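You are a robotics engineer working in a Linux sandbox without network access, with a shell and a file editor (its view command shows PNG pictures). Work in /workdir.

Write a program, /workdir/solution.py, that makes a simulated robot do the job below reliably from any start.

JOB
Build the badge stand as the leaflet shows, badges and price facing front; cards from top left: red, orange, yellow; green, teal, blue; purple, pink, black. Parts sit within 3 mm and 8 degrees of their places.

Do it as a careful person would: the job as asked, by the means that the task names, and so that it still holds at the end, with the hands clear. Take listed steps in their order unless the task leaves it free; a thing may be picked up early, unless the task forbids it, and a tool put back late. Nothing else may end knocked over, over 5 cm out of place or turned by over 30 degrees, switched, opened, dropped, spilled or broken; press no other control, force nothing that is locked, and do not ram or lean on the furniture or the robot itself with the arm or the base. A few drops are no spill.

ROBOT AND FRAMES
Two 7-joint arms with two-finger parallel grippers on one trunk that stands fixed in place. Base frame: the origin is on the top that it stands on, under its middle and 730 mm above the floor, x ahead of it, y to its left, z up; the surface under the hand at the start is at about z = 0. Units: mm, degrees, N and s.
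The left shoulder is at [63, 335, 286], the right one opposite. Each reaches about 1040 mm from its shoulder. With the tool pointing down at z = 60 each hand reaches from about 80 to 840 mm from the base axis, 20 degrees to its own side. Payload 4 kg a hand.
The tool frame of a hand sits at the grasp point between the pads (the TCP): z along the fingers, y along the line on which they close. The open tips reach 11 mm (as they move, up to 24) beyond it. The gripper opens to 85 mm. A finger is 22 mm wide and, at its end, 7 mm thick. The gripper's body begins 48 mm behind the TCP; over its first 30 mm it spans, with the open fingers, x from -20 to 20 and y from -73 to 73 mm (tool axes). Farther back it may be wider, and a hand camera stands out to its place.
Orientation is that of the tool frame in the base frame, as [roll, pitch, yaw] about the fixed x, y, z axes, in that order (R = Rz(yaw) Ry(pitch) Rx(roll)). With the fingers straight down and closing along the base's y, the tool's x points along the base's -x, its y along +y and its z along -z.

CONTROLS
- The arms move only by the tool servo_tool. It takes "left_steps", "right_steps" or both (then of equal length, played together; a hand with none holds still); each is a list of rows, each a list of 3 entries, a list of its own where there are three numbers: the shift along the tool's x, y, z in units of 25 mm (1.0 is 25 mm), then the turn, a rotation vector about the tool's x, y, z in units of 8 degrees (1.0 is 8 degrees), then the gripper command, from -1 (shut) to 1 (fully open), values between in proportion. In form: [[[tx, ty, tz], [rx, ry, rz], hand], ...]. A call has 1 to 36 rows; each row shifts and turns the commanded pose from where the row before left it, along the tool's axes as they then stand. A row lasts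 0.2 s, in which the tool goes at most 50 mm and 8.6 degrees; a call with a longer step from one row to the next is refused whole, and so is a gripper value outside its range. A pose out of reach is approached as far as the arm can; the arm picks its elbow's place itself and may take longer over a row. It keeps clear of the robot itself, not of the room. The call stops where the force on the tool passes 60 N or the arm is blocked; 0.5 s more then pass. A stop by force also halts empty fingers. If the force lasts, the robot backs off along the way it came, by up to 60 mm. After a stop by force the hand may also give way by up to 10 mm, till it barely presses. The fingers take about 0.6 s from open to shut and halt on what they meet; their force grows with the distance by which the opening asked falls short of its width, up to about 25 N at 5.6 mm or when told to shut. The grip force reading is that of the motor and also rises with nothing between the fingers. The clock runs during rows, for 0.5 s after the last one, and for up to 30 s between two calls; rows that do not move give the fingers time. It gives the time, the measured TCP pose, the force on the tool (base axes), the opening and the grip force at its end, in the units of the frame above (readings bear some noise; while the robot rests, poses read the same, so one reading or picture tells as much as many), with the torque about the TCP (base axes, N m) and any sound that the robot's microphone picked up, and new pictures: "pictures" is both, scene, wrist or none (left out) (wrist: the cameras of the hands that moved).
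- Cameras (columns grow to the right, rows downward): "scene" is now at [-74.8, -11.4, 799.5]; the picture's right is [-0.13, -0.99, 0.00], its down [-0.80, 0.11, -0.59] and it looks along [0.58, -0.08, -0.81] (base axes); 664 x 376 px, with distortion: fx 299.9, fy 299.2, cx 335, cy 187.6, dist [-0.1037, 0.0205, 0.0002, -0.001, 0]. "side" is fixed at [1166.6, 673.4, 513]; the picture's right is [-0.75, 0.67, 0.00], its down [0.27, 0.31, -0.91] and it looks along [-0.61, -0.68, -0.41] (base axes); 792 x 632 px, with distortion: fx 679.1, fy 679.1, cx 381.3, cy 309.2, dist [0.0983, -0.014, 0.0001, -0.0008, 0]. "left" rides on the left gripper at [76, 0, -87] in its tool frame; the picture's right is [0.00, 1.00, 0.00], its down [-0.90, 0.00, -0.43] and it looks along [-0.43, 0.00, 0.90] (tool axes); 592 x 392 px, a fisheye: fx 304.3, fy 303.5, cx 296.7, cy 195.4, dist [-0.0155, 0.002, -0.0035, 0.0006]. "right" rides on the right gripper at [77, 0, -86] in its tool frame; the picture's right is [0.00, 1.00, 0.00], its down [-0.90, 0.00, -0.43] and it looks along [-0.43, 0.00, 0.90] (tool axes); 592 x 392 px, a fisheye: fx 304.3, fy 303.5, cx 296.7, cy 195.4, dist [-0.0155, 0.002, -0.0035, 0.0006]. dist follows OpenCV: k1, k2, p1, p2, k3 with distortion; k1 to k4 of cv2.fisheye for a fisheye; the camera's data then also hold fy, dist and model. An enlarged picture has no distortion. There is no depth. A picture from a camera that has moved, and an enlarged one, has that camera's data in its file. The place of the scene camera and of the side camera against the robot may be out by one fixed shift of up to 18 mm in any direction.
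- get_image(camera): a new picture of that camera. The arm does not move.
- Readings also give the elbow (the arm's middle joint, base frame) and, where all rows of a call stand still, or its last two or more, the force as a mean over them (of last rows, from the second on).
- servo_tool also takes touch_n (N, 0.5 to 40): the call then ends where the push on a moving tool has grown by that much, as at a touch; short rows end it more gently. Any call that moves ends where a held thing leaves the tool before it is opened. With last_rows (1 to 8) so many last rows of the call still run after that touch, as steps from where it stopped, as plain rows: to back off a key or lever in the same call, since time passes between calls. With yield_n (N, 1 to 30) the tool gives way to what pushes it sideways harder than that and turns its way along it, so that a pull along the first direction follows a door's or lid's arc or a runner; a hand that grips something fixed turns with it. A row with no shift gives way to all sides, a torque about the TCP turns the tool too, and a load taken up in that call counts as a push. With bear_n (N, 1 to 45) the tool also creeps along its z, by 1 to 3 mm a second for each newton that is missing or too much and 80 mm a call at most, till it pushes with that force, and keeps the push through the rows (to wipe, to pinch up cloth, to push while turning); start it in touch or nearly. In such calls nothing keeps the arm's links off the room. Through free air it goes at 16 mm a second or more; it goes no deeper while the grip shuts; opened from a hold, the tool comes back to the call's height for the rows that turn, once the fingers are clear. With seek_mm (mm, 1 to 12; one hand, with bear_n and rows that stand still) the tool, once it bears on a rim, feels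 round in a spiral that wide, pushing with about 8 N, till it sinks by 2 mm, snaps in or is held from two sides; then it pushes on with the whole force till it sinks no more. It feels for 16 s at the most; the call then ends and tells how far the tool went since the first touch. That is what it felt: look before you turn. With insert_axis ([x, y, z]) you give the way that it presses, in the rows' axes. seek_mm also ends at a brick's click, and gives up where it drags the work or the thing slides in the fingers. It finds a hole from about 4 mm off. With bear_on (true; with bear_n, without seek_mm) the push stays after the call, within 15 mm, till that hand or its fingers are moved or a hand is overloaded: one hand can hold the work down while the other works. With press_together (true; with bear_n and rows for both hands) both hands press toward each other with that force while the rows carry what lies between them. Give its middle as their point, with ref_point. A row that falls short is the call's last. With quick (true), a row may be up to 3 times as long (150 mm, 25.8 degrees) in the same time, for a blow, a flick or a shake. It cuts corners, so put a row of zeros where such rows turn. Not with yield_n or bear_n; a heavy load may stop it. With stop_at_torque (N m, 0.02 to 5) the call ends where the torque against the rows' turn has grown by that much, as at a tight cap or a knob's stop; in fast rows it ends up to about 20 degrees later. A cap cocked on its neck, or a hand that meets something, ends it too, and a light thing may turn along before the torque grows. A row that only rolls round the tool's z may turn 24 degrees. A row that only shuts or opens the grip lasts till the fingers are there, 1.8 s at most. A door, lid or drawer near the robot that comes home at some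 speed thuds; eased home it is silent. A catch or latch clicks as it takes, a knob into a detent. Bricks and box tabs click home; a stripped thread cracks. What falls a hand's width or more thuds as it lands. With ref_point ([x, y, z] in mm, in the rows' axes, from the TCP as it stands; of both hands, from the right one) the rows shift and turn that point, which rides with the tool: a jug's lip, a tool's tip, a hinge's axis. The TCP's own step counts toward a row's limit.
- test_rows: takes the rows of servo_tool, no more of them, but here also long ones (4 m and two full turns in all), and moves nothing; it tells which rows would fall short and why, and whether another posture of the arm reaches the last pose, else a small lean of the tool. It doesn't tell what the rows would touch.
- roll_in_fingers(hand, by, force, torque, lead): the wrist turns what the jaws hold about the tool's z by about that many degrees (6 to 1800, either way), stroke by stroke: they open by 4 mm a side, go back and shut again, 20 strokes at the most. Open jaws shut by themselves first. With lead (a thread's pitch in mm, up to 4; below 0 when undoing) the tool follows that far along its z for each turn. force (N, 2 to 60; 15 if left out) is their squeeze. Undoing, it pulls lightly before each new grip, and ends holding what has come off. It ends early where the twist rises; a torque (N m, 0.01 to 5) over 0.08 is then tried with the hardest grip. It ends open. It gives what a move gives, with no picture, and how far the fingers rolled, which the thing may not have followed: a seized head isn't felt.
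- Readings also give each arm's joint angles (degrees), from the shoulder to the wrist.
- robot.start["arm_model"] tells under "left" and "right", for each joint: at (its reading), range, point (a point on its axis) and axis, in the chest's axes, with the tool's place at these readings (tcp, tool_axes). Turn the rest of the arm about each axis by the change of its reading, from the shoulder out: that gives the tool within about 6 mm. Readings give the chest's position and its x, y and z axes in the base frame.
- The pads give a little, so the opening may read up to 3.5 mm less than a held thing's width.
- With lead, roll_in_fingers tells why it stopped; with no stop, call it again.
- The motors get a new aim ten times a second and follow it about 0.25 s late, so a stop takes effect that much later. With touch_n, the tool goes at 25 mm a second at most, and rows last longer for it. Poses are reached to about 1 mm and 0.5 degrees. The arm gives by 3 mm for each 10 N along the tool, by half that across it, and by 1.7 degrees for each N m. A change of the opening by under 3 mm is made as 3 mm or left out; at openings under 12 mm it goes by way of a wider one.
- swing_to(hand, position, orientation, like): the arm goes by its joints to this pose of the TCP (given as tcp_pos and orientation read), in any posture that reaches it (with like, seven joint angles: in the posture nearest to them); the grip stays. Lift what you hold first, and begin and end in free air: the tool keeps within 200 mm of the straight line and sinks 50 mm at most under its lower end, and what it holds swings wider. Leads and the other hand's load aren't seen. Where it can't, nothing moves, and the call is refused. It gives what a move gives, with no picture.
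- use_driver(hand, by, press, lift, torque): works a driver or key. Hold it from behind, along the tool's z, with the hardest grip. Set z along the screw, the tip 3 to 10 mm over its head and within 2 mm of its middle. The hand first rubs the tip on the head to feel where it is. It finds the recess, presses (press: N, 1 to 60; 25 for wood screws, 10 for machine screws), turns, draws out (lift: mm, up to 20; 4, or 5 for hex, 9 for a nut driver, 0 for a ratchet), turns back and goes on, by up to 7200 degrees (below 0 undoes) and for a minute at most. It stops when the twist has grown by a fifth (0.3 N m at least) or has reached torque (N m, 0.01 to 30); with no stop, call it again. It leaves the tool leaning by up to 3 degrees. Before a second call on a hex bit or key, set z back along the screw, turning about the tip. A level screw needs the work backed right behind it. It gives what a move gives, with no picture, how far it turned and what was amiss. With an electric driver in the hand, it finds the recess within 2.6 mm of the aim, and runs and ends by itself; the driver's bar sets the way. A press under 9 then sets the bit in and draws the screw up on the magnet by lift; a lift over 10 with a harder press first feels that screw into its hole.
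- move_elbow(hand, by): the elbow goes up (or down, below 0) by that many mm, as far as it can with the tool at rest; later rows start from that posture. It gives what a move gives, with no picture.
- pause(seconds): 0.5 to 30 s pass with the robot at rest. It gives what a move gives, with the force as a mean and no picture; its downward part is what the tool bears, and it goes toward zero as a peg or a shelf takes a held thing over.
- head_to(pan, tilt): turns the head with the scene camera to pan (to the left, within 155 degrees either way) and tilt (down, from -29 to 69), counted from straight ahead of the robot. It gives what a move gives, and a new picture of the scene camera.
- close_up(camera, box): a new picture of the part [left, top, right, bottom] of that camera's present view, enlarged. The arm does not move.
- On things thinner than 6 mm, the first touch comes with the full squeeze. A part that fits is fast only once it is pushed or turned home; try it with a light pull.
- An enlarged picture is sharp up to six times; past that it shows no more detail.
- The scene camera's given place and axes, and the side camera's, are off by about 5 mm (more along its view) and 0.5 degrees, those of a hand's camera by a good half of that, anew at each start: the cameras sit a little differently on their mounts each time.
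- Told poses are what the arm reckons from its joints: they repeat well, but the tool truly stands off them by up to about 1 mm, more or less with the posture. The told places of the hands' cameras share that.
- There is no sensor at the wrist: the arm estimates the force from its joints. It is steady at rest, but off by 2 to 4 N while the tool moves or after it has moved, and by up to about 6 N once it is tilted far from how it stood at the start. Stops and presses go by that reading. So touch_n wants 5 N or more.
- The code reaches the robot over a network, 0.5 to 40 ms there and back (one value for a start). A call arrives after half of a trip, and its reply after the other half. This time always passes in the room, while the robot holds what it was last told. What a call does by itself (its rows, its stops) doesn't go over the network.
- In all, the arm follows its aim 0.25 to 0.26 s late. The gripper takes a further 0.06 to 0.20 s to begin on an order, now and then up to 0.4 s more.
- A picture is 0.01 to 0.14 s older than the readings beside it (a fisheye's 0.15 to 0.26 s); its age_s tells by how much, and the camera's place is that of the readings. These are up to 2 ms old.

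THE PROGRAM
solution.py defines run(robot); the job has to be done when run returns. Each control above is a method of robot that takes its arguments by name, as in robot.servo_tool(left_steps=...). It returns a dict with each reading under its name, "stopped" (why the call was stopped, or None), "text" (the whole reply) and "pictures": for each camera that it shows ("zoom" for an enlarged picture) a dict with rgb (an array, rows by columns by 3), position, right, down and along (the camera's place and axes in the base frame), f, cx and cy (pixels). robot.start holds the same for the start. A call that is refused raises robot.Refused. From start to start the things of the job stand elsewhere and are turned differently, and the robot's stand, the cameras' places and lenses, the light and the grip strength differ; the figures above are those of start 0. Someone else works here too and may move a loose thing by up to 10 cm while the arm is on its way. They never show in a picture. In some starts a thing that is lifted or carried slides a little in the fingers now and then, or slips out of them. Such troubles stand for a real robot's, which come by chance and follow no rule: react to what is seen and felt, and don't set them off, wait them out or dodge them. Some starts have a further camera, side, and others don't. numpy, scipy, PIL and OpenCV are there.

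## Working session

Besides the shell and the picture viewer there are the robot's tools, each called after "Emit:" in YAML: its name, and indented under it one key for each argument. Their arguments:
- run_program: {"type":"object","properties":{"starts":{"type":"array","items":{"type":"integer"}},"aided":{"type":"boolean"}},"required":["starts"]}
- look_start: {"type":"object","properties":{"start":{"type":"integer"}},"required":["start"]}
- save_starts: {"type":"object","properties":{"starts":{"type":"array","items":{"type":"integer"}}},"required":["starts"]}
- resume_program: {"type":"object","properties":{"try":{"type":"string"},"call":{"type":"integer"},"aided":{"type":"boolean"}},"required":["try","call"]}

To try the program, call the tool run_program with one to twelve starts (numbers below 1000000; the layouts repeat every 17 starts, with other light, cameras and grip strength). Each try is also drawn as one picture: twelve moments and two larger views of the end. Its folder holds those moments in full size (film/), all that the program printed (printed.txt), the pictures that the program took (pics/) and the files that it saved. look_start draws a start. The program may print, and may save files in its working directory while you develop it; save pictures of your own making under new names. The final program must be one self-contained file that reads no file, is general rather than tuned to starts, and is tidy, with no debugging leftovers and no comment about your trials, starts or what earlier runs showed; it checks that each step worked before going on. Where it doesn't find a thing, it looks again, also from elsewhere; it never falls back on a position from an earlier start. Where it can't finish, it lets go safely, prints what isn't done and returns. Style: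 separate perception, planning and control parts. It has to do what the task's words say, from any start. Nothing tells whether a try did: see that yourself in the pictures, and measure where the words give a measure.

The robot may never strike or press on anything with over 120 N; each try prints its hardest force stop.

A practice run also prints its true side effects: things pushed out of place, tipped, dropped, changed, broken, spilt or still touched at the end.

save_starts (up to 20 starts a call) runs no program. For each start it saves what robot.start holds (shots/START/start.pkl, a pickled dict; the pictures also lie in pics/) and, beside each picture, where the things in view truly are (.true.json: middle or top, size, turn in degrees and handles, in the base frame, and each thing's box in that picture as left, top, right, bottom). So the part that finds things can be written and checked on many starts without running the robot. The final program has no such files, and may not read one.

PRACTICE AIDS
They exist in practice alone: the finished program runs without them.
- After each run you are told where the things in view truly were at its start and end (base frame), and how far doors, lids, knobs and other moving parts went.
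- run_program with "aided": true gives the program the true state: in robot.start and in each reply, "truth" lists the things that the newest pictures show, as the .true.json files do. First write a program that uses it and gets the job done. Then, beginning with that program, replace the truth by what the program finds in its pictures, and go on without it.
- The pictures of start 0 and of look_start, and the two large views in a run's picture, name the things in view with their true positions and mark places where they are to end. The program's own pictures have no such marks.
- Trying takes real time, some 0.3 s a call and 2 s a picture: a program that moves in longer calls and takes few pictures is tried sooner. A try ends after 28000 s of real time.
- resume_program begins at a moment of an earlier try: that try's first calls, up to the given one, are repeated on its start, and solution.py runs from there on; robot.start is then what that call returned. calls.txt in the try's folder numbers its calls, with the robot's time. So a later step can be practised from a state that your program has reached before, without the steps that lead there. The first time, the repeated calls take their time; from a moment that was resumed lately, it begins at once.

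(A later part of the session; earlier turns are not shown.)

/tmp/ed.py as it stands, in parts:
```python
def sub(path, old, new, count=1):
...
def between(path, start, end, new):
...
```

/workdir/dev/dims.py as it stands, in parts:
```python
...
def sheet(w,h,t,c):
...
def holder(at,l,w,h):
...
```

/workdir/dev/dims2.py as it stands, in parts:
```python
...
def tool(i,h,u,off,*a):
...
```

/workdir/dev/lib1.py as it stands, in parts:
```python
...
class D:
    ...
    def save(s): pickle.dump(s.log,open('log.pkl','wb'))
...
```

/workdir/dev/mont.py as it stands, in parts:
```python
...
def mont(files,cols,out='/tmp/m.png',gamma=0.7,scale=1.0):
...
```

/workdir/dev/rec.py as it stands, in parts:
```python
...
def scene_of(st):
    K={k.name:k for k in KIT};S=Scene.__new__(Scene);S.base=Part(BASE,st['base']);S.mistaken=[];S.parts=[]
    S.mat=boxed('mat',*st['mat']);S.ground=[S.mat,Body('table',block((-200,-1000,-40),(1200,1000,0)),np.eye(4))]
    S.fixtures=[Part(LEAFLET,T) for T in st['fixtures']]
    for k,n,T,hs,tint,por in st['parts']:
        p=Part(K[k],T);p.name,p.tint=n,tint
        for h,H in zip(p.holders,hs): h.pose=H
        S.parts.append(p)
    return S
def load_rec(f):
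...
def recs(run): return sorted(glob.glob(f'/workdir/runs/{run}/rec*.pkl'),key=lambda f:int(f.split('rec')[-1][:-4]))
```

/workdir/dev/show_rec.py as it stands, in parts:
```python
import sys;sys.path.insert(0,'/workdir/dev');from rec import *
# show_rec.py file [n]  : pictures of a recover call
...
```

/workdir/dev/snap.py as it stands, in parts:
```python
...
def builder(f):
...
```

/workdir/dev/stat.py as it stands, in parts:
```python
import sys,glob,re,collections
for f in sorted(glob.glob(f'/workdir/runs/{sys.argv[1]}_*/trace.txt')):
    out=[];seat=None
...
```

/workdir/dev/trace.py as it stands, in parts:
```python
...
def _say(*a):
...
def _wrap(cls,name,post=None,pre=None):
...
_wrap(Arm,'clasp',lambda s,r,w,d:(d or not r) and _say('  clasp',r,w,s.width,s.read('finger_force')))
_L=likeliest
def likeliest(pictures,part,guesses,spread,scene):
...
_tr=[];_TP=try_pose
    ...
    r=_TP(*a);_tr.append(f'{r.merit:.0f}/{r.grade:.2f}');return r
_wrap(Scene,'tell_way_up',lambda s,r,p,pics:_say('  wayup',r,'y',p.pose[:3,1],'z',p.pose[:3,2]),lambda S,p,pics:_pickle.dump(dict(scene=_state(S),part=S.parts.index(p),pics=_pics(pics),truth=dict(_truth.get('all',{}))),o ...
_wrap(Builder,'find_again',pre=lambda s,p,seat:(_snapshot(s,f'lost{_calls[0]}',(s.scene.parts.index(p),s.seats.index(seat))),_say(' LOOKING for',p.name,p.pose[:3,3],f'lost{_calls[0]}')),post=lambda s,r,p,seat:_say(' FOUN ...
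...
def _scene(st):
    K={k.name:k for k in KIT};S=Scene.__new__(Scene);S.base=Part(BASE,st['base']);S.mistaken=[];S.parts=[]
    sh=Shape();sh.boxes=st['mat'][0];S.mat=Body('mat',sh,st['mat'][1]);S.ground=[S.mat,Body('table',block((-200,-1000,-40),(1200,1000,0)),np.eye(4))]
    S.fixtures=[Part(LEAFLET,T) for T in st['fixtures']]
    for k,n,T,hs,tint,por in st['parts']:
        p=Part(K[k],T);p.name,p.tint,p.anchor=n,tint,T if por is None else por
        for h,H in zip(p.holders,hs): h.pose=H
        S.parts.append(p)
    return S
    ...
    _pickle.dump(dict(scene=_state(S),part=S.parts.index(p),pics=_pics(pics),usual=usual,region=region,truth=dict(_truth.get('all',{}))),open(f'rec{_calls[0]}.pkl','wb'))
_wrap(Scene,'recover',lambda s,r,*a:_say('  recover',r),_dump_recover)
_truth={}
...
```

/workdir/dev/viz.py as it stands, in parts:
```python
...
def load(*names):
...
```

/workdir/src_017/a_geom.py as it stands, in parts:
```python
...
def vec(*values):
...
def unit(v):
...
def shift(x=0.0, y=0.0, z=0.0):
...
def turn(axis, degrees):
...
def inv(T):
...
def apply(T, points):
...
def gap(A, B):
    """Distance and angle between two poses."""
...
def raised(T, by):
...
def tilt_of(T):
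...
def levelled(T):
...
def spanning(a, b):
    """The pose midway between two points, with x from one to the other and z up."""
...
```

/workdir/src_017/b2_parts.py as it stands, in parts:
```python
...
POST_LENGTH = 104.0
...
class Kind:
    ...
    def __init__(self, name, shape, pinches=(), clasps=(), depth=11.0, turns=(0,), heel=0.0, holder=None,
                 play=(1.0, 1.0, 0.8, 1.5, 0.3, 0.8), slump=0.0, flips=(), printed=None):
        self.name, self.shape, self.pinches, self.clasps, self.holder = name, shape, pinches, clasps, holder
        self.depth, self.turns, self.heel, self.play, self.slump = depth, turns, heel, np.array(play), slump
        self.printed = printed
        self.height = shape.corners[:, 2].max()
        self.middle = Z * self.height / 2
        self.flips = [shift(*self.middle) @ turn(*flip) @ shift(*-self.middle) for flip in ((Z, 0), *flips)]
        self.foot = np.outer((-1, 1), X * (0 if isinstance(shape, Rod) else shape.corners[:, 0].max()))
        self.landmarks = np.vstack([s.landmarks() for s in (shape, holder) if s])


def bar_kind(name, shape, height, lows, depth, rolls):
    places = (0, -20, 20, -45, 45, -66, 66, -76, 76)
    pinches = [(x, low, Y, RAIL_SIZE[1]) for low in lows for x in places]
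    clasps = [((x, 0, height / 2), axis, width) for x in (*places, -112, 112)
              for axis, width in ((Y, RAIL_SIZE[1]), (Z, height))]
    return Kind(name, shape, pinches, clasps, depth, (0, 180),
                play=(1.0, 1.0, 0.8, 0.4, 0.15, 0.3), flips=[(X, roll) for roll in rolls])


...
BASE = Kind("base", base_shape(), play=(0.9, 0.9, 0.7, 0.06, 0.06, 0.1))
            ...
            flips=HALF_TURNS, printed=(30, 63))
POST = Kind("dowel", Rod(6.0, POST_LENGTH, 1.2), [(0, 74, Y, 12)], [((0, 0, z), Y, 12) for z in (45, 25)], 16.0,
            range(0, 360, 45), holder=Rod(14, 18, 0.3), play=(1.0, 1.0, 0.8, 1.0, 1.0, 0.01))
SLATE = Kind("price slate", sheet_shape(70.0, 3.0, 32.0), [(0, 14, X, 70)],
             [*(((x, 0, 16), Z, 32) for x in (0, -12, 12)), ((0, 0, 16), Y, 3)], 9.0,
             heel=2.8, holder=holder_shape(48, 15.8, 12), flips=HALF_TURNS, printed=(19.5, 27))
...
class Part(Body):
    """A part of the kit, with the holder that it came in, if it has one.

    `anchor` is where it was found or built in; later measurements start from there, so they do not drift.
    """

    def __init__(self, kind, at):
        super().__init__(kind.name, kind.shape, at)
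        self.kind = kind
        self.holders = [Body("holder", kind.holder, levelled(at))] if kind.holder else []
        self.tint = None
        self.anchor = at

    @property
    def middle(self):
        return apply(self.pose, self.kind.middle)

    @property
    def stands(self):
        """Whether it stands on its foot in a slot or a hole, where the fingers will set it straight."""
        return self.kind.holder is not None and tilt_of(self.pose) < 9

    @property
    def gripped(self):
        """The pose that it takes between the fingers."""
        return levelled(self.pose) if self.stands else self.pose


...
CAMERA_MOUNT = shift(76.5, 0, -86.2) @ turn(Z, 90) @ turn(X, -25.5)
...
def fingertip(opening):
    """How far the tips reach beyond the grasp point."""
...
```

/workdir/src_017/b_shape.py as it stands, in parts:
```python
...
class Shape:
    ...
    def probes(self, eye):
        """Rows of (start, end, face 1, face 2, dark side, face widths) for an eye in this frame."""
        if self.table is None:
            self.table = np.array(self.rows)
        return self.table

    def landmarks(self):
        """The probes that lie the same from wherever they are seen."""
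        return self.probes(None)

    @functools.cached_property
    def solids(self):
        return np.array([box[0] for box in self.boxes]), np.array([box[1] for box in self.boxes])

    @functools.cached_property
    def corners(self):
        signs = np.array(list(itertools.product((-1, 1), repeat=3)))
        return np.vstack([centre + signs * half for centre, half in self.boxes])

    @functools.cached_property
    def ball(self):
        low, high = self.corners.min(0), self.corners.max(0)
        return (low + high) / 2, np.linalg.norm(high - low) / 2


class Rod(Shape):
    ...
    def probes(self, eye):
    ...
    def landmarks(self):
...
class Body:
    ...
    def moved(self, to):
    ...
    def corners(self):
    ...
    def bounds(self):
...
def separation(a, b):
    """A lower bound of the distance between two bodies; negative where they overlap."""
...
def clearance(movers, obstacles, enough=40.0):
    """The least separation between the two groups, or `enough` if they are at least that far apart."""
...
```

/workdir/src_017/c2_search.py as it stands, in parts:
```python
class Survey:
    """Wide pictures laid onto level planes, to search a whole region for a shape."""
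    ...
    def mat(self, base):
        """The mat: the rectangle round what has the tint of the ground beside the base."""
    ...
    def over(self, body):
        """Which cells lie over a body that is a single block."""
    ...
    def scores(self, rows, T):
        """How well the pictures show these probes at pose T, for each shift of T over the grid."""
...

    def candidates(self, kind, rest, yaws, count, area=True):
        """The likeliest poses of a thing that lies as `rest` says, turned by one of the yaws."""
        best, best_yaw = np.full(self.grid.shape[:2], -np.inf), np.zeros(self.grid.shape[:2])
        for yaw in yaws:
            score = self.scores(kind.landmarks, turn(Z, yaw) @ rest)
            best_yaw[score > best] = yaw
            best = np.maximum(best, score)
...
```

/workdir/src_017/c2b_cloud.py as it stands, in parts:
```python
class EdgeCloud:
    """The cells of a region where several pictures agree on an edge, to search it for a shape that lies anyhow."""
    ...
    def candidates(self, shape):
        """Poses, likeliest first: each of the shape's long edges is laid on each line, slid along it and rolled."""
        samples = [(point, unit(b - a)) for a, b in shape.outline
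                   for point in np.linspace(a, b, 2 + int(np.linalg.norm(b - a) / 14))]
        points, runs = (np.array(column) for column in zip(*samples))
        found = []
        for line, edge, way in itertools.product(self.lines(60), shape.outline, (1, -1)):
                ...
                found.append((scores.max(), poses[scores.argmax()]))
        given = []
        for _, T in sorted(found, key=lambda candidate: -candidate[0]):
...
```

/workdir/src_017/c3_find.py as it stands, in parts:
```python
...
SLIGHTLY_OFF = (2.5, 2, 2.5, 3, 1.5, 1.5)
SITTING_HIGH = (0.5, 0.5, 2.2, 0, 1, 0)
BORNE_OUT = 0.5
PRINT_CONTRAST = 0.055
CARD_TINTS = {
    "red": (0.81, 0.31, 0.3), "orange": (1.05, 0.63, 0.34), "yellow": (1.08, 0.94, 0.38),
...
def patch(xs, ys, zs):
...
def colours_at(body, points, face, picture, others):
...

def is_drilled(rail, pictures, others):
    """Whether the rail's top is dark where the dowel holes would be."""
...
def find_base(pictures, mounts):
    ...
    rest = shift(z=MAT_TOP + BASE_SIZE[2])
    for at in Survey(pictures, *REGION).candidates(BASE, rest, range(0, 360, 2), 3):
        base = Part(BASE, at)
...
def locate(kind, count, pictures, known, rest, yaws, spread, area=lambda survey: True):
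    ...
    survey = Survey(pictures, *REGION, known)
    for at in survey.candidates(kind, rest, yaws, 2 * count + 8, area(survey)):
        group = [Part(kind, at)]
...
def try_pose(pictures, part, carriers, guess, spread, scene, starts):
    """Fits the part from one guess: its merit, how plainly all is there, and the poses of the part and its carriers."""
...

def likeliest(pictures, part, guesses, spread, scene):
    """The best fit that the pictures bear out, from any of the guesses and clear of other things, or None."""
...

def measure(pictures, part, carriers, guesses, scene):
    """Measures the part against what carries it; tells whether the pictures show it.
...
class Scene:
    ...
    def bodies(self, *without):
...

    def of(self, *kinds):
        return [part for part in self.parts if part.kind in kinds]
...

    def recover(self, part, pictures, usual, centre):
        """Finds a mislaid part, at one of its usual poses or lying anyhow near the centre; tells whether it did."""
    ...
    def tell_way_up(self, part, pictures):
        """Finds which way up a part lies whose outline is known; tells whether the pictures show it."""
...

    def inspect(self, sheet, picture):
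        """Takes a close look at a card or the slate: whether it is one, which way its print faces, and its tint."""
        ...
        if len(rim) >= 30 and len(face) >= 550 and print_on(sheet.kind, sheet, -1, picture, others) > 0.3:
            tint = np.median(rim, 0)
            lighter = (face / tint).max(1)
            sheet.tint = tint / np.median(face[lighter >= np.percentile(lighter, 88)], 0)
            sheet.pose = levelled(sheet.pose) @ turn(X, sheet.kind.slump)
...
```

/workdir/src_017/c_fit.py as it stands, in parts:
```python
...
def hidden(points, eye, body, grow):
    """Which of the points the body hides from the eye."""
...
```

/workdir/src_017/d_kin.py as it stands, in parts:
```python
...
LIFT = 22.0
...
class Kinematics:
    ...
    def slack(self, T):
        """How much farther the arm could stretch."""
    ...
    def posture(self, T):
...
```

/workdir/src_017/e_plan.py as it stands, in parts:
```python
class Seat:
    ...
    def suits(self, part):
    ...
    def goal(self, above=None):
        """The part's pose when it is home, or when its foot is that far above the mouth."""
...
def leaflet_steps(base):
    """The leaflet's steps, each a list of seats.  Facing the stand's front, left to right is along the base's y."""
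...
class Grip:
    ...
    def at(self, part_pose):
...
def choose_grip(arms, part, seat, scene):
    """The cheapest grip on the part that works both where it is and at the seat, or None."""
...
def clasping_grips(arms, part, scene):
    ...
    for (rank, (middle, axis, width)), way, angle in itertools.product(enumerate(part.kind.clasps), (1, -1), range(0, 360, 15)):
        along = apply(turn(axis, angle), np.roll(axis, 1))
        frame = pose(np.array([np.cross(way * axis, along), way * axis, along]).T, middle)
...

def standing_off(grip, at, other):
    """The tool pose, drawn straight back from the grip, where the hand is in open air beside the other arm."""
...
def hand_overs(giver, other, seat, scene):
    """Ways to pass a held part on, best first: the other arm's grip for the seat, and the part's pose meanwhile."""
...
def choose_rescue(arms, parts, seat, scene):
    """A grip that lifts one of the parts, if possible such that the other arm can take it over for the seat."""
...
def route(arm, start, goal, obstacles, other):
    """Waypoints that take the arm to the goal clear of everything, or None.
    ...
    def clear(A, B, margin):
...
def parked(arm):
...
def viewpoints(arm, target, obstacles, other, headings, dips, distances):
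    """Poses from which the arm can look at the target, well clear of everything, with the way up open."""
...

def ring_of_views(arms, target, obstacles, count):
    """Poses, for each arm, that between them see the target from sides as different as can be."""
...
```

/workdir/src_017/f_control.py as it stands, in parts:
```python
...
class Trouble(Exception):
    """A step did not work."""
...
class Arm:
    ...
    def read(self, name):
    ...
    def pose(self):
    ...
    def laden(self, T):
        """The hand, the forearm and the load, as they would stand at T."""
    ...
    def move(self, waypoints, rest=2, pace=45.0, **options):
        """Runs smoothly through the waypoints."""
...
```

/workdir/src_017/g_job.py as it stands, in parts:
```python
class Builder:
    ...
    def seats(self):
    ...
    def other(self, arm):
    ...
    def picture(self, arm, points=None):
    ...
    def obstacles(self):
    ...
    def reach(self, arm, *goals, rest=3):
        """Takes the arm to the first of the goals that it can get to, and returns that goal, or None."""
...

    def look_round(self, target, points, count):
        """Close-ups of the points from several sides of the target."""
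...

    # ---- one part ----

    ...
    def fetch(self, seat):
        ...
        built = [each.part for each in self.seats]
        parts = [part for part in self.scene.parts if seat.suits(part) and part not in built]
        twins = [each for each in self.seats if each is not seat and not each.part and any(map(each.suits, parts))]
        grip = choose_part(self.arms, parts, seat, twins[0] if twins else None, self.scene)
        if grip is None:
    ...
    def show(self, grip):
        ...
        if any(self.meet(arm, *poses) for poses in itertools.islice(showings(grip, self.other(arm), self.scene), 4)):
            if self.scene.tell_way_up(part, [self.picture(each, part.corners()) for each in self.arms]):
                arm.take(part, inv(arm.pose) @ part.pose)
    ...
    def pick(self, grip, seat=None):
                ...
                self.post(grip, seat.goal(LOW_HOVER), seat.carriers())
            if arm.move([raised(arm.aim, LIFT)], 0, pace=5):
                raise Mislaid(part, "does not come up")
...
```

```bash
cd /workdir && cat dev/ed.py && python3 - <<'E'
import sys;sys.path.insert(0,'/workdir/dev');from ed import *
P='src/b2_parts.py'
sub(P,'''[(0, 74, Y, 12)], [((0, 0, z), Y, 12) for z in (45, 25)], 16.0,
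            range(0, 360, 45),''','''[(0, 74, Y, 12)],
            [((0, 0, z), apply(turn(Z, roll), Y), 12) for roll in (0, 25, -25) for z in (45, 25, 79, 10, 94)], 16.0,
            range(0, 360, 45),''')
sub(P,'''             [*(((x, 0, 16), Z, 32) for x in (0, -12, 12)), ((0, 0, 16), Y, 3)], 9.0,''',
'''             [*(((x, 0, 16), Z, 32) for x in (0, -12, 12, -27, 27)), *(((0, 0, z), X, 70) for z in (16, 8, 24)),
              *(((x, 0, 16), Y, 3) for x in (0, -28, 28))], 9.0,''')
sub(P,'''        return self.kind.holder is not None and tilt_of(self.pose) < 9
''','''        cocked = abs(self.pose[2, 0]) * self.kind.foot[1, 0] > 2
        return self.kind.holder is not None and tilt_of(self.pose) < 9 and not cocked
''')
sub(P,'''        self.landmarks = np.vstack([s.landmarks() for s in (shape, holder) if s])
''','''        self.landmarks = np.vstack([s.landmarks() for s in (shape, holder) if s])

    def tipped(self, degrees):
        """The move that tips it over one end of its foot."""
        corner = self.foot[int(degrees > 0)]
        return shift(*corner) @ turn(Y, degrees) @ shift(*-corner)
''')
P='src/c2_search.py'
sub(P,'''    def candidates(self, kind, rest, yaws, count, area=True):
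        """The likeliest poses of a thing that lies as `rest` says, turned by one of the yaws."""''','''    def candidates(self, rows, rest, yaws, count, area=True):
        """The likeliest poses of a thing with these probes that lies as `rest` says, turned by one of the yaws."""''')
sub(P,'self.scores(kind.landmarks,','self.scores(rows,')
P='src/c3_find.py'
sub(P,'.candidates(BASE, rest','.candidates(BASE.landmarks, rest')
sub(P,'survey.candidates(kind, rest','survey.candidates(kind.landmarks, rest')
between(P,'def likeliest(','def measure(','''def plausible(pictures, part, guesses, scene):
    """The fits from these guesses that the pictures bear out and that are clear of other things, best first."""
    trials = [try_pose(pictures, part, (), guess, SLIGHTLY_OFF, scene, 12) for guess in guesses]
    return sorted((trial for trial in trials if trial.grade > BORNE_OUT and trial.shown > 25
                   and clearance([part.moved(trial.poses[0])], scene.bodies(part, *part.holders)) > -12),
                  key=lambda trial: 0.15 * trial.shown - trial.merit)


''')
between(P,'    def recover(','    def inspect(','''    def suspects(self, part, pictures, usual, centre):
        """Poses, likeliest first, where the pictures may show a mislaid part: its usual ones, or any near the centre."""
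        trials = plausible(pictures, part, usual, self)
        yield from (trial.poses[0] for trial in trials[:1] if trial.grade > 0.7)
        known, low, high = self.bodies(part), centre * (1, 1, 0) - (210, 210, 20), centre * (1, 1, 0) + (210, 210, 190)
        anyhow = EdgeCloud(pictures, low, high, known).candidates(part.shape)
        guesses = list(itertools.islice((T for T in anyhow if abs(clearance([part.moved(T)], known + self.ground)) < 7), 12))
        survey = Survey(pictures, low[:2], high[:2], self.bodies(part, self.base))
        for ground in (self.mat, self.base):
            rest = shift(z=ground.bounds()[1][2] + part.shape.corners[:, 1].max()) @ turn(X, -90)
            guesses += survey.candidates(part.shape.probes(-1000 * Y), rest, np.arange(0, 180, 2), 3, survey.over(ground))
        sides = part.kind.flips[:2 if part.kind.printed else 1]
        yield from (trial.poses[0] for trial in plausible(pictures, part, usual + [T @ s for T in guesses for s in sides], self))

    def confirm(self, part, pictures):
        """Finds exactly how a part lies, and which way up; tells whether the close-ups show it plainly."""
        guesses = [part.pose @ flip for flip in part.kind.flips]
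        if part.kind.holder and tilt_of(part.pose) < 15:
            guesses += [levelled(part.pose) @ part.kind.tipped(angle) for angle in (-9, -4, 4, 9)]
        trials = [trial for trial in plausible(pictures, part, guesses, self)[:1] if trial.grade > PLAIN]
        for trial in trials:
            part.pose = trial.poses[0]
            if isinstance(part.shape, Rod):
                ends = sorted(apply(part.pose, [0 * Z, POST_LENGTH * Z]), key=lambda end: end[2])
                part.pose = spanning(*ends) @ turn(Y, 90) @ shift(*-part.kind.middle)
        return bool(trials)

''')
sub(P,'BORNE_OUT = 0.5\n','BORNE_OUT = 0.5\nPLAIN = 0.6\n')
E
cat > dev/bench.py <<'E'
import sys,time,re;sys.path.insert(0,'/workdir/dev');from rec import *
# first look of every loss in a run: rank of the true place among the suspects
def cases(run):
    for d in sorted(glob.glob(f'/workdir/runs/{run}*')):
        L=open(d+'/trace.txt').read().splitlines();rs=recs(d.split('/')[-1])
        for i,l in enumerate(L):
            if 'LOOKING' in l:
                c=int(l[1:].split()[0]);f=next((r for r in rs if int(r.split('rec')[-1][:-4])>c),None)
                if f: yield f
only=sys.argv[2].split(',') if len(sys.argv)>2 else ['']
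for f in cases(sys.argv[1]):
    S,p,pics,st=load_rec(f)
    if not any(o in p.name or o in f for o in only): continue
    key={'cheek':'cheek','dowel':'dowel','header':'header'}.get(p.name,p.name.replace(' card',' badge'))
    tr=[np.array(v['centre']) for k,v in st['truth'].items() if key in k]
    t=time.time();out=[]
    import itertools
    for T in itertools.islice(S.suspects(p,pics,st['usual'],st['region']),8):
        m=apply(T,p.kind.middle);out.append(m)
    print(f[14:],p.name,f'{time.time()-t:.0f}s',[x.round().astype(int).tolist() for x in tr],'|',*[('*' if tr and min(np.linalg.norm(m-x) for x in tr)<6 else '')+str(m.round().astype(int).tolist()).replace(' ','') for m in out[:6]],flush=True)
E
timeout 560 python3 dev/bench.py 017 slate,teal
```

```text
def sub(path, old, new, count=1):
    s=open(path).read()
    assert s.count(old)>=1, (path, old[:60])
    assert count!=1 or s.count(old)==1, ('multiple', path, old[:60])
    open(path,'w').write(s.replace(old,new))
def between(path, start, end, new):
    s=open(path).read()
    i=s.index(start); j=s.index(end,i+1) if end else len(s)
    open(path,'w').write(s[:i]+new+s[j:])
017_start48/rec614.pkl price slate 24s [[604, 186, 34]] | *[603,186,33] *[603,186,33] *[603,186,33] *[603,186,33] *[603,185,33] *[603,185,33]
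017_start48/rec663.pkl price slate 25s [[452, -240, 25]] | [365,-217,5] [397,-320,7] *[451,-241,24] *[451,-241,21] *[451,-240,24] *[451,-241,22]
017_start50/rec416.pkl teal card 44s [[644, 23, 43]] | *[647,23,45] *[647,23,45] [735,51,10] [735,-20,10] [735,-68,10] *[647,23,45]
017_start50/rec858.pkl price slate 21s [[675, 90, 11]] | *[676,90,11] *[676,90,11] [669,241,6] [669,240,7] [596,53,33] *[676,89,11]
017_start51/rec701.pkl price slate 20s [[629, 31, 31]] | *[629,30,31] *[628,31,31]
017_start52/rec647.pkl price slate 23s [[660, 319, 25]] | *[660,318,24] *[660,318,24] *[660,318,24] [749,348,7] [508,240,11] [503,309,11]
017_start53/rec644.pkl price slate 17s [[645, 15, 36]] | *[644,15,36] [721,112,10] [721,112,10]
017_start54/rec777.pkl price slate 25s [[645, 21, 41]] | [646,19,35] [643,103,13] [644,119,12] [602,56,29] [644,15,62]
017_start54/rec803.pkl price slate 20s [[645, 20, 41]] | [646,16,34] [643,103,12] [602,54,30] [602,52,30] [631,22,30]
017_start54/rec829.pkl price slate 26s [[645, 17, 40]] | [671,138,8] [643,104,12] [644,119,12] [643,119,11] [602,56,29] [555,137,29]
017_start55/rec376.pkl teal card 53s [[565, 10, 122]] | [397,43,3] [396,44,2] [509,168,9] [733,-21,12] [733,111,11] [737,112,9]
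```

```bash
cd /workdir && cat > /tmp/t3.py <<'E'
import sys,time;sys.path.insert(0,'/workdir/dev');from rec import *
for f in sorted(glob.glob('/workdir/runs/017_*/way*.pkl')):
    S,p,pics,st=load_rec(f)
    if not p.kind.printed or len(pics)<3: continue
    width,front,top=np.abs(p.shape.corners[:8]).max(0);out=[]
    for q in pics:
        for side in(-1,1):
            c=colours_at(p,patch(np.linspace(5-width,width-5,12),[side*front],[3,4.5,top-3,top-4.5]),side*Y,q,S.bodies(p))
            if len(c)>8: out.append(np.log(np.median(c,0)/p.tint))
    key=p.name.replace(' card',' badge');tr=[np.array(v['centre']) for k,v in st['truth'].items() if key in k]
    ok=tr and np.linalg.norm(tr[0]-p.middle)<7
    o=np.array(out).reshape(-1,3)
    print(f[23:],p.name,'TRUE' if ok else 'false' if tr else '?','white',np.exp(o.mean(1)).round(),'r-g',np.median(o[:,0]-o[:,1]).round(2),'b-g',np.median(o[:,2]-o[:,1]).round(2))
E
python3 /tmp/t3.py 2>&1 | grep -v Warn | grep -v "ret = \|return _"
```

```text
48/way367.pkl purple card TRUE white [169. 174. 179. 184. 172.] r-g 0.13 b-g -0.2
48/way472.pkl black card ? white [191. 177. 217. 201. 196.] r-g 0.14 b-g -0.19
48/way625.pkl price slate TRUE white [161. 171.] r-g 0.09 b-g -0.14
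48/way677.pkl price slate false white [254. 327. 272. 291. 231.] r-g 0.34 b-g -0.54
48/way707.pkl price slate false white [148. 140. 207.] r-g -0.21 b-g -0.33
49/way269.pkl red card TRUE white [139. 159. 159. 171.] r-g 0.1 b-g -0.19
49/way430.pkl blue card TRUE white [157. 172. 146. 159. 158.] r-g 0.1 b-g -0.22
49/way478.pkl blue card TRUE white [162. 161. 158. 155. 142.] r-g 0.1 b-g -0.22
50/way285.pkl red card TRUE white [147. 152. 131. 167. 171.] r-g 0.06 b-g -0.16
50/way429.pkl teal card TRUE white [137. 155. 175. 177.] r-g 0.04 b-g -0.17
50/way870.pkl price slate TRUE white [156. 171. 169. 189. 203.] r-g 0.04 b-g -0.08
51/way325.pkl red card TRUE white [130. 149. 139. 181. 198.] r-g 0.03 b-g -0.15
51/way554.pkl black card ? white [173. 152. 179. 183.] r-g 0.06 b-g -0.11
51/way729.pkl price slate false white [342. 336. 360. 359. 372.] r-g -0.38 b-g -0.26
51/way756.pkl price slate false white [331. 332. 335. 325.] r-g -0.38 b-g -0.26
51/way789.pkl price slate false white [240. 273.] r-g -0.37 b-g -0.29
51/way840.pkl price slate false white [270. 514. 522. 308.] r-g 0.18 b-g -0.29
52/way500.pkl black card ? white [172. 244. 220.] r-g 0.02 b-g -0.06
54/way403.pkl orange card TRUE white [173. 140. 185. 160. 165.] r-g 0.04 b-g -0.19
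54/way500.pkl green card TRUE white [168. 147. 170. 155. 155.] r-g 0.05 b-g -0.19
54/way841.pkl price slate false white [275. 245. 268. 276. 303.] r-g -0.37 b-g -0.3
54/way885.pkl price slate false white [283. 303. 330. 341.] r-g -0.39 b-g -0.3
55/way390.pkl teal card false white [170. 179. 166. 205. 186.] r-g 1.03 b-g -0.52
55/way421.pkl teal card false white [182. 214. 232. 229.] r-g 1.03 b-g -0.52
55/way453.pkl teal card false white [179. 156. 163. 173. 161.] r-g 0.34 b-g -0.35
55/way491.pkl teal card false white [133. 156. 154. 163. 150.] r-g 0.36 b-g -0.34
55/way522.pkl teal card false white [90. 93. 78. 92.] r-g 0.96 b-g -0.33
```

```bash
cd /workdir && python3 - <<'E'
import sys;sys.path.insert(0,'/workdir/dev');from ed import *
P='src/b2_parts.py'
between(P,'''
    def tipped(self''','''

def bar_kind''','''        self.cocks = [shift(*self.foot[int(angle > 0)] - 0.55 * angle * X) @ turn(Y, angle) @
                      shift(*-self.foot[int(angle > 0)]) for angle in (-9, -4, 4, 9) if holder]
''')
sub(P,'''        self.tint = None
''','''        self.colour = self.tint = None
''')
sub(P,'''    `anchor` is where it was found or built in; later measurements start from there, so they do not drift.
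''','''    `anchor` is where it was found or built in; later measurements start from there, so they do not drift.
    A sheet's `colour` is that of its rim as the camera saw it, and its `tint` is the same against white.
''')
P='src/c3_find.py'
sub(P,'''            tint = np.median(rim, 0)
            lighter = (face / tint).max(1)
            sheet.tint = tint / np.median(''','''            sheet.colour = np.median(rim, 0)
            lighter = (face / sheet.colour).max(1)
            sheet.tint = sheet.colour / np.median(''')
sub(P,'''def is_drilled(''','''def has_colour(sheet, colour, pictures, others):
    """Whether the sheet's rim shows that colour, allowing for light and shade."""
    width, front, top = np.abs(sheet.shape.corners[:8]).max(0)
    seen = np.vstack([colours_at(sheet, patch(np.linspace(5 - width, width - 5, 12), [side * front], (3.5, top - 3.5)),
                                 side * Y, picture, others) for side in (-1, 1) for picture in pictures])
    ratio = np.median(np.log(seen / colour), 0) if len(seen) else np.zeros(3)
    return abs(ratio.mean()) < 0.7 and np.abs(ratio - ratio[1]).max() < 0.2


def is_drilled(''')
between(P,'def plausible(','def measure(','''def plausible(pictures, part, guesses, scene):
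    """The fits from these guesses that the pictures bear out and that are clear of other things, best first."""
    trials, others = [], scene.bodies(part)
    for guess in guesses:
        trial = try_pose(pictures, part, (), guess, SLIGHTLY_OFF, scene, 12)
        there = part.moved(trial.poses[0])
        if trial.grade > BORNE_OUT and trial.shown > 25 and clearance([there], scene.bodies(part, *part.holders)) > -12 \\
                and (part.colour is None or has_colour(there, part.colour, pictures, others)):
            trials.append(trial)
    return sorted(trials, key=lambda trial: 0.15 * trial.shown - trial.merit)


''')
sub(P,'''        trials = plausible(pictures, part, usual, self)
        yield from''','''        usual = usual + [T @ cock for T in usual[-2:] for cock in part.kind.cocks[::3]]
        trials = plausible(pictures, part, usual, self)
        yield from''')
sub(P,'''        if part.kind.holder and tilt_of(part.pose) < 15:
            guesses += [levelled(part.pose) @ part.kind.tipped(angle) for angle in (-9, -4, 4, 9)]
''','''        guesses += [levelled(part.pose) @ cock for cock in part.kind.cocks if tilt_of(part.pose) < 15]
''')
sub(P,'''        yield from (trial.poses[0] for trial in plausible(pictures, part, usual + [T @ s for T in guesses for s in sides], self))
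''','''        trials += plausible(pictures, part, [T @ side for T in guesses for side in sides], self)
        yield from (trial.poses[0] for trial in sorted(trials, key=weakness))
''')
sub(P,"return sorted(trials, key=lambda trial: 0.15 * trial.shown - trial.merit)","return sorted(trials, key=weakness)")
sub(P,'def plausible(','''def weakness(trial):
    """Ranks fits at different places; many edges that only half agree do not make a strong one."""
    return 0.15 * trial.shown - trial.merit


def plausible(''')
P='src/c2b_cloud.py'
between(P,'        given = []','',"""        return distinct([T for _, T in sorted(found, key=lambda candidate: -candidate[0])], shape)


""")
sub(P,'''        samples = [(point, unit(b - a)) for a, b in shape.outline
                   for point in np.linspace(a, b, 2 + int(np.linalg.norm(b - a) / 14))]
        points, runs = (np.array(column) for column in zip(*samples))
''','''        points, runs = shape.tracing
''')
s=open(P).read()
open(P,'w').write('''def distinct(poses, shape):
    """The poses without those that put the shape's outline where an earlier one did."""
    given = []
    for T in poses:
        here = apply(T, shape.tracing[0])
        if all(np.linalg.norm(here[:, None] - there, axis=-1).min(1).mean() > 3 for there in given):
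            given.append(here)
            yield T


'''+s)
P='src/b_shape.py'
sub(P,'''    @functools.cached_property
    def solids(self):''','''    @functools.cached_property
    def tracing(self):
        """Points all along the outline, and the way that it runs at each."""
        samples = [(point, unit(b - a)) for a, b in self.outline
                   for point in np.linspace(a, b, 2 + int(np.linalg.norm(b - a) / 14))]
        return tuple(np.array(column) for column in zip(*samples))

    @functools.cached_property
    def solids(self):''')

P='src/e_plan.py'
sub(P,"along = apply(turn(axis, angle), np.roll(axis, 1))","along = apply(turn(axis, angle), X if axis is Z else Z)")
sub(P,'''def standing_off(''','''def way_out(arm, obstacles):
    """The tool pose that lifts the load to where the way up is open: straight up if it can, else aslant."""
    snug, ways = min(clearance(arm.laden(arm.aim), obstacles), 0) - 0.5, []
    for aside, heading, rise in itertools.product((0, 15, 30, 55, 85), range(0, 360, 45), (LIFT, 6)):
        step = apply(turn(Z, heading), vec(aside, 0, rise))
        stops = [*((s * step, snug) for s in (0.2, 0.45, 0.7)), *((step + up * Z, 2) for up in (0, 15, 35, 65, 110))]
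        if aside or not ways:
            ways.append((min(min(clearance(arm.laden(shift(*by) @ arm.aim), obstacles, 3) - need,
                                 arm.kin.slack(shift(*by) @ arm.aim)) for by, need in stops) - aside / 200, step))
            if ways[-1][0] > 0:
                break
    return shift(*max(ways, key=lambda way: way[0])[1]) @ arm.aim


def standing_off(''')
between(P,'def ring_of_views(','','''def ring_of_views(arms, points, obstacles, count):
    """Poses, for each arm, that between them see the points well, and from sides as different as can be."""
    target = points.mean(0)
    options = [(arm, T) for arm in arms
               for T in viewpoints(arm, target, obstacles, [], range(0, 360, 30), (45, 62, 80), (260, 330, 430))]
    eyes = np.array([apply(T, CAMERA_MOUNT[:3, 3]) - target for _, T in options]).reshape(-1, 3)
    covered = [np.any([hidden(points, target + eye, body, 0) for body in obstacles], 0).mean() for eye in eyes]
    novelty, chosen = np.full(len(options), 0.8), []
    for _ in range(min(count, len(options))):
        chosen.append(np.argmax(novelty - np.linalg.norm(eyes, axis=1) / 900 + unit(eyes)[:, 2] / 4 - 0.6 * vec(*covered)))
        novelty = np.minimum(novelty, np.linalg.norm(unit(eyes) - unit(eyes[chosen[-1]]), axis=1))
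        novelty[chosen] = -9
    return {arm: sorted((options[i][1] for i in chosen if options[i][0] is arm),
                        key=lambda T: arm.kin.posture(T)[6]) for arm in arms}


''')

P='src/g_job.py'
between(P,'    def look_round(','    # ---- one part','''    def look_round(self, part, points, margin, count):
        """Close-ups of the points, where the part may be, and of a margin round them, from several sides."""
        pictures, frame = [], points[:, None] + margin * np.array([X, Y, -X, -Y, Z / 2])
        for arm, poses in ring_of_views(self.arms, points, self.obstacles(), count, part).items():
            for T in poses:
                arm.opening = 85.0
                if self.reach(arm, T) is not None:
                    pictures.append(self.picture(arm, frame.reshape(-1, 3)))
        return pictures

    def find_again(self, part, seat):
        """Looks for a mislaid part below where it was last known to be, and then farther off."""
        usual = [part.pose, part.anchor, seat.rest(), *(holder.pose for holder in part.holders)]
        last, lost_at = part.middle, part.pose
        for centre in (last, part.anchor[:3, 3], *(last + 200 * way for way in (Y, -Y, X, -X))):
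            spots = self.scene.landing(centre + patch((-50, 0, 50), (-50, 0, 50), [0]), part)
            pictures = self.look_round(part, spots, 80 + part.kind.foot[1, 0], 7)
            suspects = self.scene.suspects(part, pictures, usual, centre) if len(pictures) > 2 else ()
            for part.pose in itertools.islice(distinct(suspects, part.shape), 3):
                if self.scene.confirm(part, self.look_round(part, apply(part.pose, part.shape.tracing[0]), 12, 5)):
                    part.anchor = part.pose
                    return
            part.pose = lost_at
        self.scene.parts.remove(part)
        raise Trouble(f"the {part.name} is not to be seen")

''')
sub('src/e_plan.py','def ring_of_views(arms, points, obstacles, count):','def ring_of_views(arms, points, obstacles, count, sought):')
sub('src/e_plan.py','''    covered = [np.any([hidden(points, target + eye, body, 0) for body in obstacles], 0).mean() for eye in eyes]
''','''    screens = [body for body in obstacles if body is not sought]
    covered = [np.any([hidden(points, target + eye, body, 0) for body in screens], 0).mean() for eye in eyes]
''')
sub('src/c3_find.py','''    def of(self''','''    def landing(self, points, part):
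        """For each point, the spot just over whatever else lies below it."""
        bounds = [body.bounds() for body in self.bodies(part) + self.ground]
        return np.array([vec(x, y, 12 + max([0, *(high[2] for low, high in bounds
                                                  if low[0] < x < high[0] and low[1] < y < high[1] and low[2] < z)]))
                         for x, y, z in points])

    def of(self''')
sub(P,'''        parts = [part for part in self.scene.parts if seat.suits(part) and part not in built]
''','''        parts = [part for part in self.scene.parts if seat.suits(part) and part not in built]
        parts = [part for part in parts if clearance([part], [part.moved(seat.goal())]) < 15] or parts
''')
sub(P,"if self.scene.tell_way_up(part, [","if self.scene.confirm(part, [")
sub(P,"if arm.move([raised(arm.aim, LIFT)], 0, pace=5):","if arm.move([way_out(arm, self.obstacles()) if loose else raised(arm.aim, LIFT)], 0, pace=5):")
P='dev/rec.py'
sub(P,"p.name,p.tint=n,tint","p.name,p.tint=n,tint;p.colour=None if tint is None else tint*vec(185,170,145)")
P='dev/trace.py'
sub(P,"p.name,p.tint,p.anchor=n,tint,T if por is None else por","p.name,p.tint,p.anchor=n,tint,T if por is None else por;p.colour=None if tint is None else tint*vec(185,170,145)")
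between(P,"_L=likeliest","_tr=[]","""_L=plausible
def plausible(pictures,part,guesses,scene):
    _tr.clear();r=_L(pictures,part,guesses,scene);_say('   plausible',len(pictures),*[(round(t.merit),round(float(t.grade),2),apply(t.poses[0],part.kind.middle).round().tolist()) for t in r[:3]],*_tr[:12]);return r
""")
sub(P,"_wrap(Scene,'tell_way_up',lambda s,r,p,pics:_say('  wayup',r,","_wrap(Scene,'confirm',lambda s,r,p,pics:_say('  wayup',r,p.middle,")
sub(P,"_wrap(Scene,'recover',lambda s,r,*a:_say('  recover',r),_dump_recover)","_wrap(Scene,'suspects',None,_dump_recover)")
sub('dev/bench.py',"S.suspects(p,pics,st['usual'],st['region']),8)","distinct(S.suspects(p,pics,st['usual'],st['region']),p.shape),3)")
E
(timeout 570 python3 dev/bench.py 017 slate,teal,dowel > /tmp/b1.txt 2>&1 &) ; timeout 570 python3 dev/bench.py 017 rail,cheek,header; cat /tmp/b1.txt
```

```text
017_start49/rec68.pkl cheek 54s [[664, 60, 77]] | *[664,62,76] [601,-30,28]
017_start49/rec196.pkl plain rail 49s [[656, 15, 53]] | [609,16,83] [609,16,83]
017_start50/rec188.pkl drilled rail 38s [[574, -211, 20]] | *[576,-211,20] *[576,-210,19]
017_start51/rec158.pkl plain rail 41s [[605, 14, 53]] | [575,-156,20] [575,-156,20] [574,-153,26]
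017_start51/rec240.pkl drilled rail 38s [[572, -213, 20]] | *[572,-212,19] *[572,-212,19]
017_start52/rec75.pkl cheek 54s [[586, 13, 77]] | *[587,12,77]
017_start52/rec156.pkl plain rail 41s [[602, -17, 55]] | *[602,-18,56] *[602,-18,56]
017_start52/rec265.pkl drilled rail 37s [[514, 15, 113]] | *[514,14,113] *[515,14,112]
017_start53/rec105.pkl cheek 44s [[560, -83, 66]] | [613,63,77]
017_start53/rec162.pkl plain rail 42s [[575, -267, 20]] | [571,-158,20] [571,-158,21] [570,-157,21]
017_start53/rec554.pkl header 67s [[549, -282, 20]] | *[547,-281,21]
017_start54/rec96.pkl cheek 37s [[560, -83, 66]] | [714,37,28] [540,-63,13] [588,-63,13]
017_start48/rec614.pkl price slate 26s [[604, 186, 34]] | *[603,186,33] [573,123,10]
017_start48/rec663.pkl price slate 28s [[452, -240, 25]] | *[451,-241,24] [590,-75,29] [570,-95,30]
017_start49/rec606.pkl dowel 15s [[695, 177, 15]] | *[694,178,16]
017_start50/rec416.pkl teal card 58s [[644, 23, 43]] | *[647,23,45]
017_start50/rec604.pkl dowel 18s [[632, 131, 46]] | *[633,132,47]
017_start50/rec670.pkl dowel 13s [[633, 132, 46]] | *[634,132,47] *[635,132,46] *[636,135,44]
017_start50/rec731.pkl dowel 13s [[634, 131, 46]] | *[635,131,47]
017_start50/rec858.pkl price slate 30s [[675, 90, 11]] | *[676,90,11]
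017_start51/rec701.pkl price slate 31s [[629, 31, 31]] | *[629,30,31]
017_start52/rec569.pkl dowel 13s [[513, -99, 160]] | [616,186,22] [616,186,17]
017_start52/rec610.pkl dowel 9s [[513, -99, 160]] | [603,169,16] [605,170,18] [607,171,16]
017_start52/rec647.pkl price slate 30s [[660, 319, 25]] | *[660,318,24] [577,124,32]
017_start53/rec644.pkl price slate 24s [[645, 15, 36]] | *[644,15,36]
017_start54/rec669.pkl dowel 17s [[687, 165, 15]] | *[687,166,16]
017_start54/rec741.pkl dowel 13s [[526, 175, 15]] | *[528,176,16] *[525,175,16] [531,178,21]
017_start54/rec777.pkl price slate 27s [[645, 21, 41]] | *[646,21,41] [646,19,35] [643,103,13]
017_start54/rec803.pkl price slate 29s [[645, 20, 41]] | *[645,20,40] [646,16,34] [643,103,12]
017_start54/rec829.pkl price slate 24s [[645, 17, 40]] | *[646,17,40] [643,104,12]
017_start55/rec376.pkl teal card 70s [[565, 10, 122]] | *[562,11,123]
```

```bash
cd /workdir && cat > dev/t_grip2.py <<'E'
import sys,time;sys.path.insert(0,'/workdir/dev');from snap import *
import os,itertools
def case(run,lost,rec):
    B,st=builder(f'{run}/lost{lost}');S=B.scene;p=S.parts[st['lost'][0]];seat=B.seats[st['lost'][1]]
    cache=f'/tmp/pose_{run}_{rec}.npy'
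    if not os.path.exists(cache):
        S2,p2,pics,s2=load_rec(f'/workdir/runs/{run}/rec{rec}.pkl');c=s2['region'];c=c[0] if isinstance(c,tuple) else c
        p2.pose=next(S2.suspects(p2,pics,s2['usual'],c));S2.confirm(p2,pics);np.save(cache,p2.pose)
    p.pose=np.load(cache)
    for x in B.arms: x.aim=parked(x);x.load=None;x.opening=85
    return B,S,p,seat
def old(run,i,k):
    B,_=builder('016_start42/seat03');S,p,pics,st=load_rec(recs(run)[i]);cache=f'/tmp/pose_{run}_{i}.npy'
    if not os.path.exists(cache):
        p.pose=next(S.suspects(p,pics,st['usual'],st['region'][0]));S.confirm(p,pics);np.save(cache,p.pose)
    p.pose=np.load(cache);B.scene=S;B.steps=leaflet_steps(S.base)
    for s in B.seats[:k]: s.part=next((q for q in S.parts if s.suits(q) and gap(q.pose,s.goal())[0]<8),None)
    for x in B.arms: x.aim=parked(x);x.load=None;x.opening=85
    return B,S,p,B.seats[k]
CASES=[('017_start49',592,606),('017_start52',555,569),('017_start52',597,610),('017_start54',None,741),('017_start50',587,604),('017_start50',842,858),('017_start51',685,701),('017_start48',600,614),('017_start54',761,777),('017_start49',405,419),('013_start16',0,5),('016_start40',0,0)]
def get(a):
    c=CASES[a]
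    if c[1] is None: c=(c[0],max(n for n in (int(f.split('lost')[-1][:-4]) for f in glob.glob(f'/workdir/runs/{c[0]}/lost*')) if n<c[2]),c[2])
    return c,(old if c[0]<'017' else case)(*c)
if __name__=='__main__':
  for a in sys.argv[1:]:
    c,(B,S,p,seat)=get(int(a));t=time.time()
    d=choose_grip(B.arms,p,seat,S);t1=time.time()
    gr=d or choose_rescue(B.arms,[p],seat,S);t2=time.time()
    print(a,c,p.name,p.middle.round(),'direct',d and d.tool[:3,3],f'{t1-t:.1f}s {t2-t1:.1f}s')
    if gr:
        o=B.other(gr.arm);h,at=next(hand_overs(gr,o,seat,S),(None,None))
        gr.arm.load,gr.arm.hold=p,inv(gr.tool);gr.arm.aim=gr.at(p.pose);gr.arm.readings[gr.arm.side+'_gripper_width']=gr.width
        W=way_out(gr.arm,S.bodies(p))
        print('  rescue',gr.arm.side,gr.width,gr.opening,'tip',apply(gr.tool,Z*fingertip(gr.width)),'dir',gr.tool[:3,2],'lean',round(180-tilt_of(gr.at(p.pose))),'taker',h and h.tool[:3,3],'out',(W-gr.arm.aim)[:3,3],'route',bool(route(gr.arm,W,parked(gr.arm),S.bodies(p),o.laden(o.aim))),flush=True)
E
(timeout 570 python3 dev/t_grip2.py 0 1 2 3 4 5 > /tmp/b1.txt 2>&1 &) ; timeout 570 python3 dev/t_grip2.py 6 7 8 9 10 11; cat /tmp/b1.txt
```

```text
6 ('017_start51', 685, 701) price slate [629.  30.  31.] direct None 0.0s 3.4s
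7 ('017_start48', 600, 614) price slate [603. 186.  33.] direct None 1.0s 1.4s
  rescue left 3 18.0 tip [-3.11  0.    4.41] dir [-0.26  0.   -0.97] lean 2 taker None out [ 0.  0. 22.] route True
8 ('017_start54', 761, 777) price slate [646.  21.  41.] direct [ 0.   0.  30.6] 0.0s 0.0s
  rescue left 70 85.0 tip [ 0.  0. 14.] dir [ 0.  0. -1.] lean 8 taker None out [ 0.  0. 22.] route True
9 ('017_start49', 405, 419) blue card [601. 265.  21.] direct None 0.0s 6.4s
  rescue left 70 85.0 tip [16.74 -0.97 35.  ] dir [-0.26 -0.97  0.  ] lean 12 taker [-15.     0.    82.76] out [-15.   0.  22.] route True
10 ('013_start16', 0, 5) red card [580. 173.  24.] direct None 0.0s 4.9s
11 ('016_start40', 0, 0) cheek [795. 130.   1.] direct None 0.0s 2.2s
0 ('017_start49', 592, 606) dowel [694. 178.  16.] direct None 1.1s 4.2s
  rescue left 12 20.0 tip [ 1.  0. 10.] dir [1. 0. 0.] lean 0 taker [ 0.   0.  98.5] out [ 0.  0. 22.] route True
1 ('017_start52', 555, 569) dowel [616. 186.  22.] direct None 0.3s 6.0s
  rescue left 12 27.0 tip [ 1.41  0.   23.59] dir [ 0.71  0.   -0.71] lean 38 taker [ -5.64   0.   100.78] out [ 0.  0. 22.] route False
2 ('017_start52', 597, 610) dowel [603. 169.  16.] direct None 1.0s 4.3s
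  rescue left 12 23.0 tip [ 5.5  0.  10. ] dir [1. 0. 0.] lean 0 taker [ 0.   0.  98.5] out [15.  0. 22.] route True
3 ('017_start54', 726, 741) dowel [528. 176.  16.] direct None 0.3s 3.1s
4 ('017_start50', 587, 604) dowel [633. 132.  47.] direct None 5.2s 3.7s
  rescue left 12 27.0 tip [6.93 0.   6.  ] dir [ 0.87  0.   -0.5 ] lean 10 taker [ 0.   0.  98.5] out [15.  0. 22.] route True
5 ('017_start50', 842, 858) price slate [676.  90.  11.] direct None 0.1s 2.0s
  rescue left 70 85.0 tip [ 0. -2. 16.] dir [ 0. -1.  0.] lean 0 taker None out [ 0.  0. 22.] route True
```

```bash
cd /workdir && cat > /tmp/t4.py <<'E'
import sys;sys.path.insert(0,'/workdir/dev');from t_grip2 import *
from viz import overlay
for a in (11,10,3,1):
    c,(B,S,p,seat)=get(a);print(a,p.name,p.bounds(),p.pose[:3,:3].T,S.mat.bounds(),[(o.name,round(float(separation(p,o)),1)) for o in S.bodies(p) if separation(p,o)<25])
ims=[]
for run,i,idx in (('016_start40',0,(0,1,3)),('013_start16',0,(0,1,2))):
    S,p,pics,st=load_rec(recs(run)[i]);ims+=[np.clip(pics[i].rgb[...,::-1],0,255).astype(np.uint8) for i in idx]
mont(ims,3,scale=.7)
E
python3 /tmp/t4.py
```

```text
11 cheek (array([733.94,  49.69, -14.65]), array([834.06, 209.54,  25.25])) [[ 0.24  0.97 -0.09]
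 [ 0.33  0.    0.94]
 [ 0.91 -0.26 -0.32]] (array([ 438., -352.,    0.]), array([762., 382.,   9.])) [('holder', -0.5)]
10 red card (array([536.89, 131.26,   9.36]), array([622.23, 215.39,  38.13])) [[-0.59  0.65 -0.48]
 [-0.32  0.35  0.88]
 [ 0.74  0.68  0.  ]] (array([ 438., -268.,    0.]), array([764., 382.,   9.])) [('base', 1.2), ('plain rail', 8.9), ('cheek', 14.2), ('green card', 0.1), ('holder', -0.1), ('holder', 1.1)]
3 dowel (array([476.36, 153.37,   9.62]), array([578.7 , 198.2 ,  21.73])) [[ 0.    0.   -1.  ]
 [-0.32  0.95  0.  ]
 [ 0.95  0.32  0.  ]] (array([ 436.26, -352.25,    0.  ]), array([764.5, 383.1,   9. ])) [('base', 13.6), ('holder', 0.1), ('holder', 16.0), ('holder', 24.6)]
1 dowel (array([569.88, 151.61,   9.88]), array([662.58, 221.39,  33.7 ])) [[ 0.09  0.07 -0.99]
 [-0.57  0.82  0.  ]
 [ 0.81  0.57  0.11]] (array([ 438., -354.,    0.]), array([762., 382.,   9.])) [('base', 13.0), ('plain rail', 21.4), ('holder', -0.3), ('holder', 1.0)]
```

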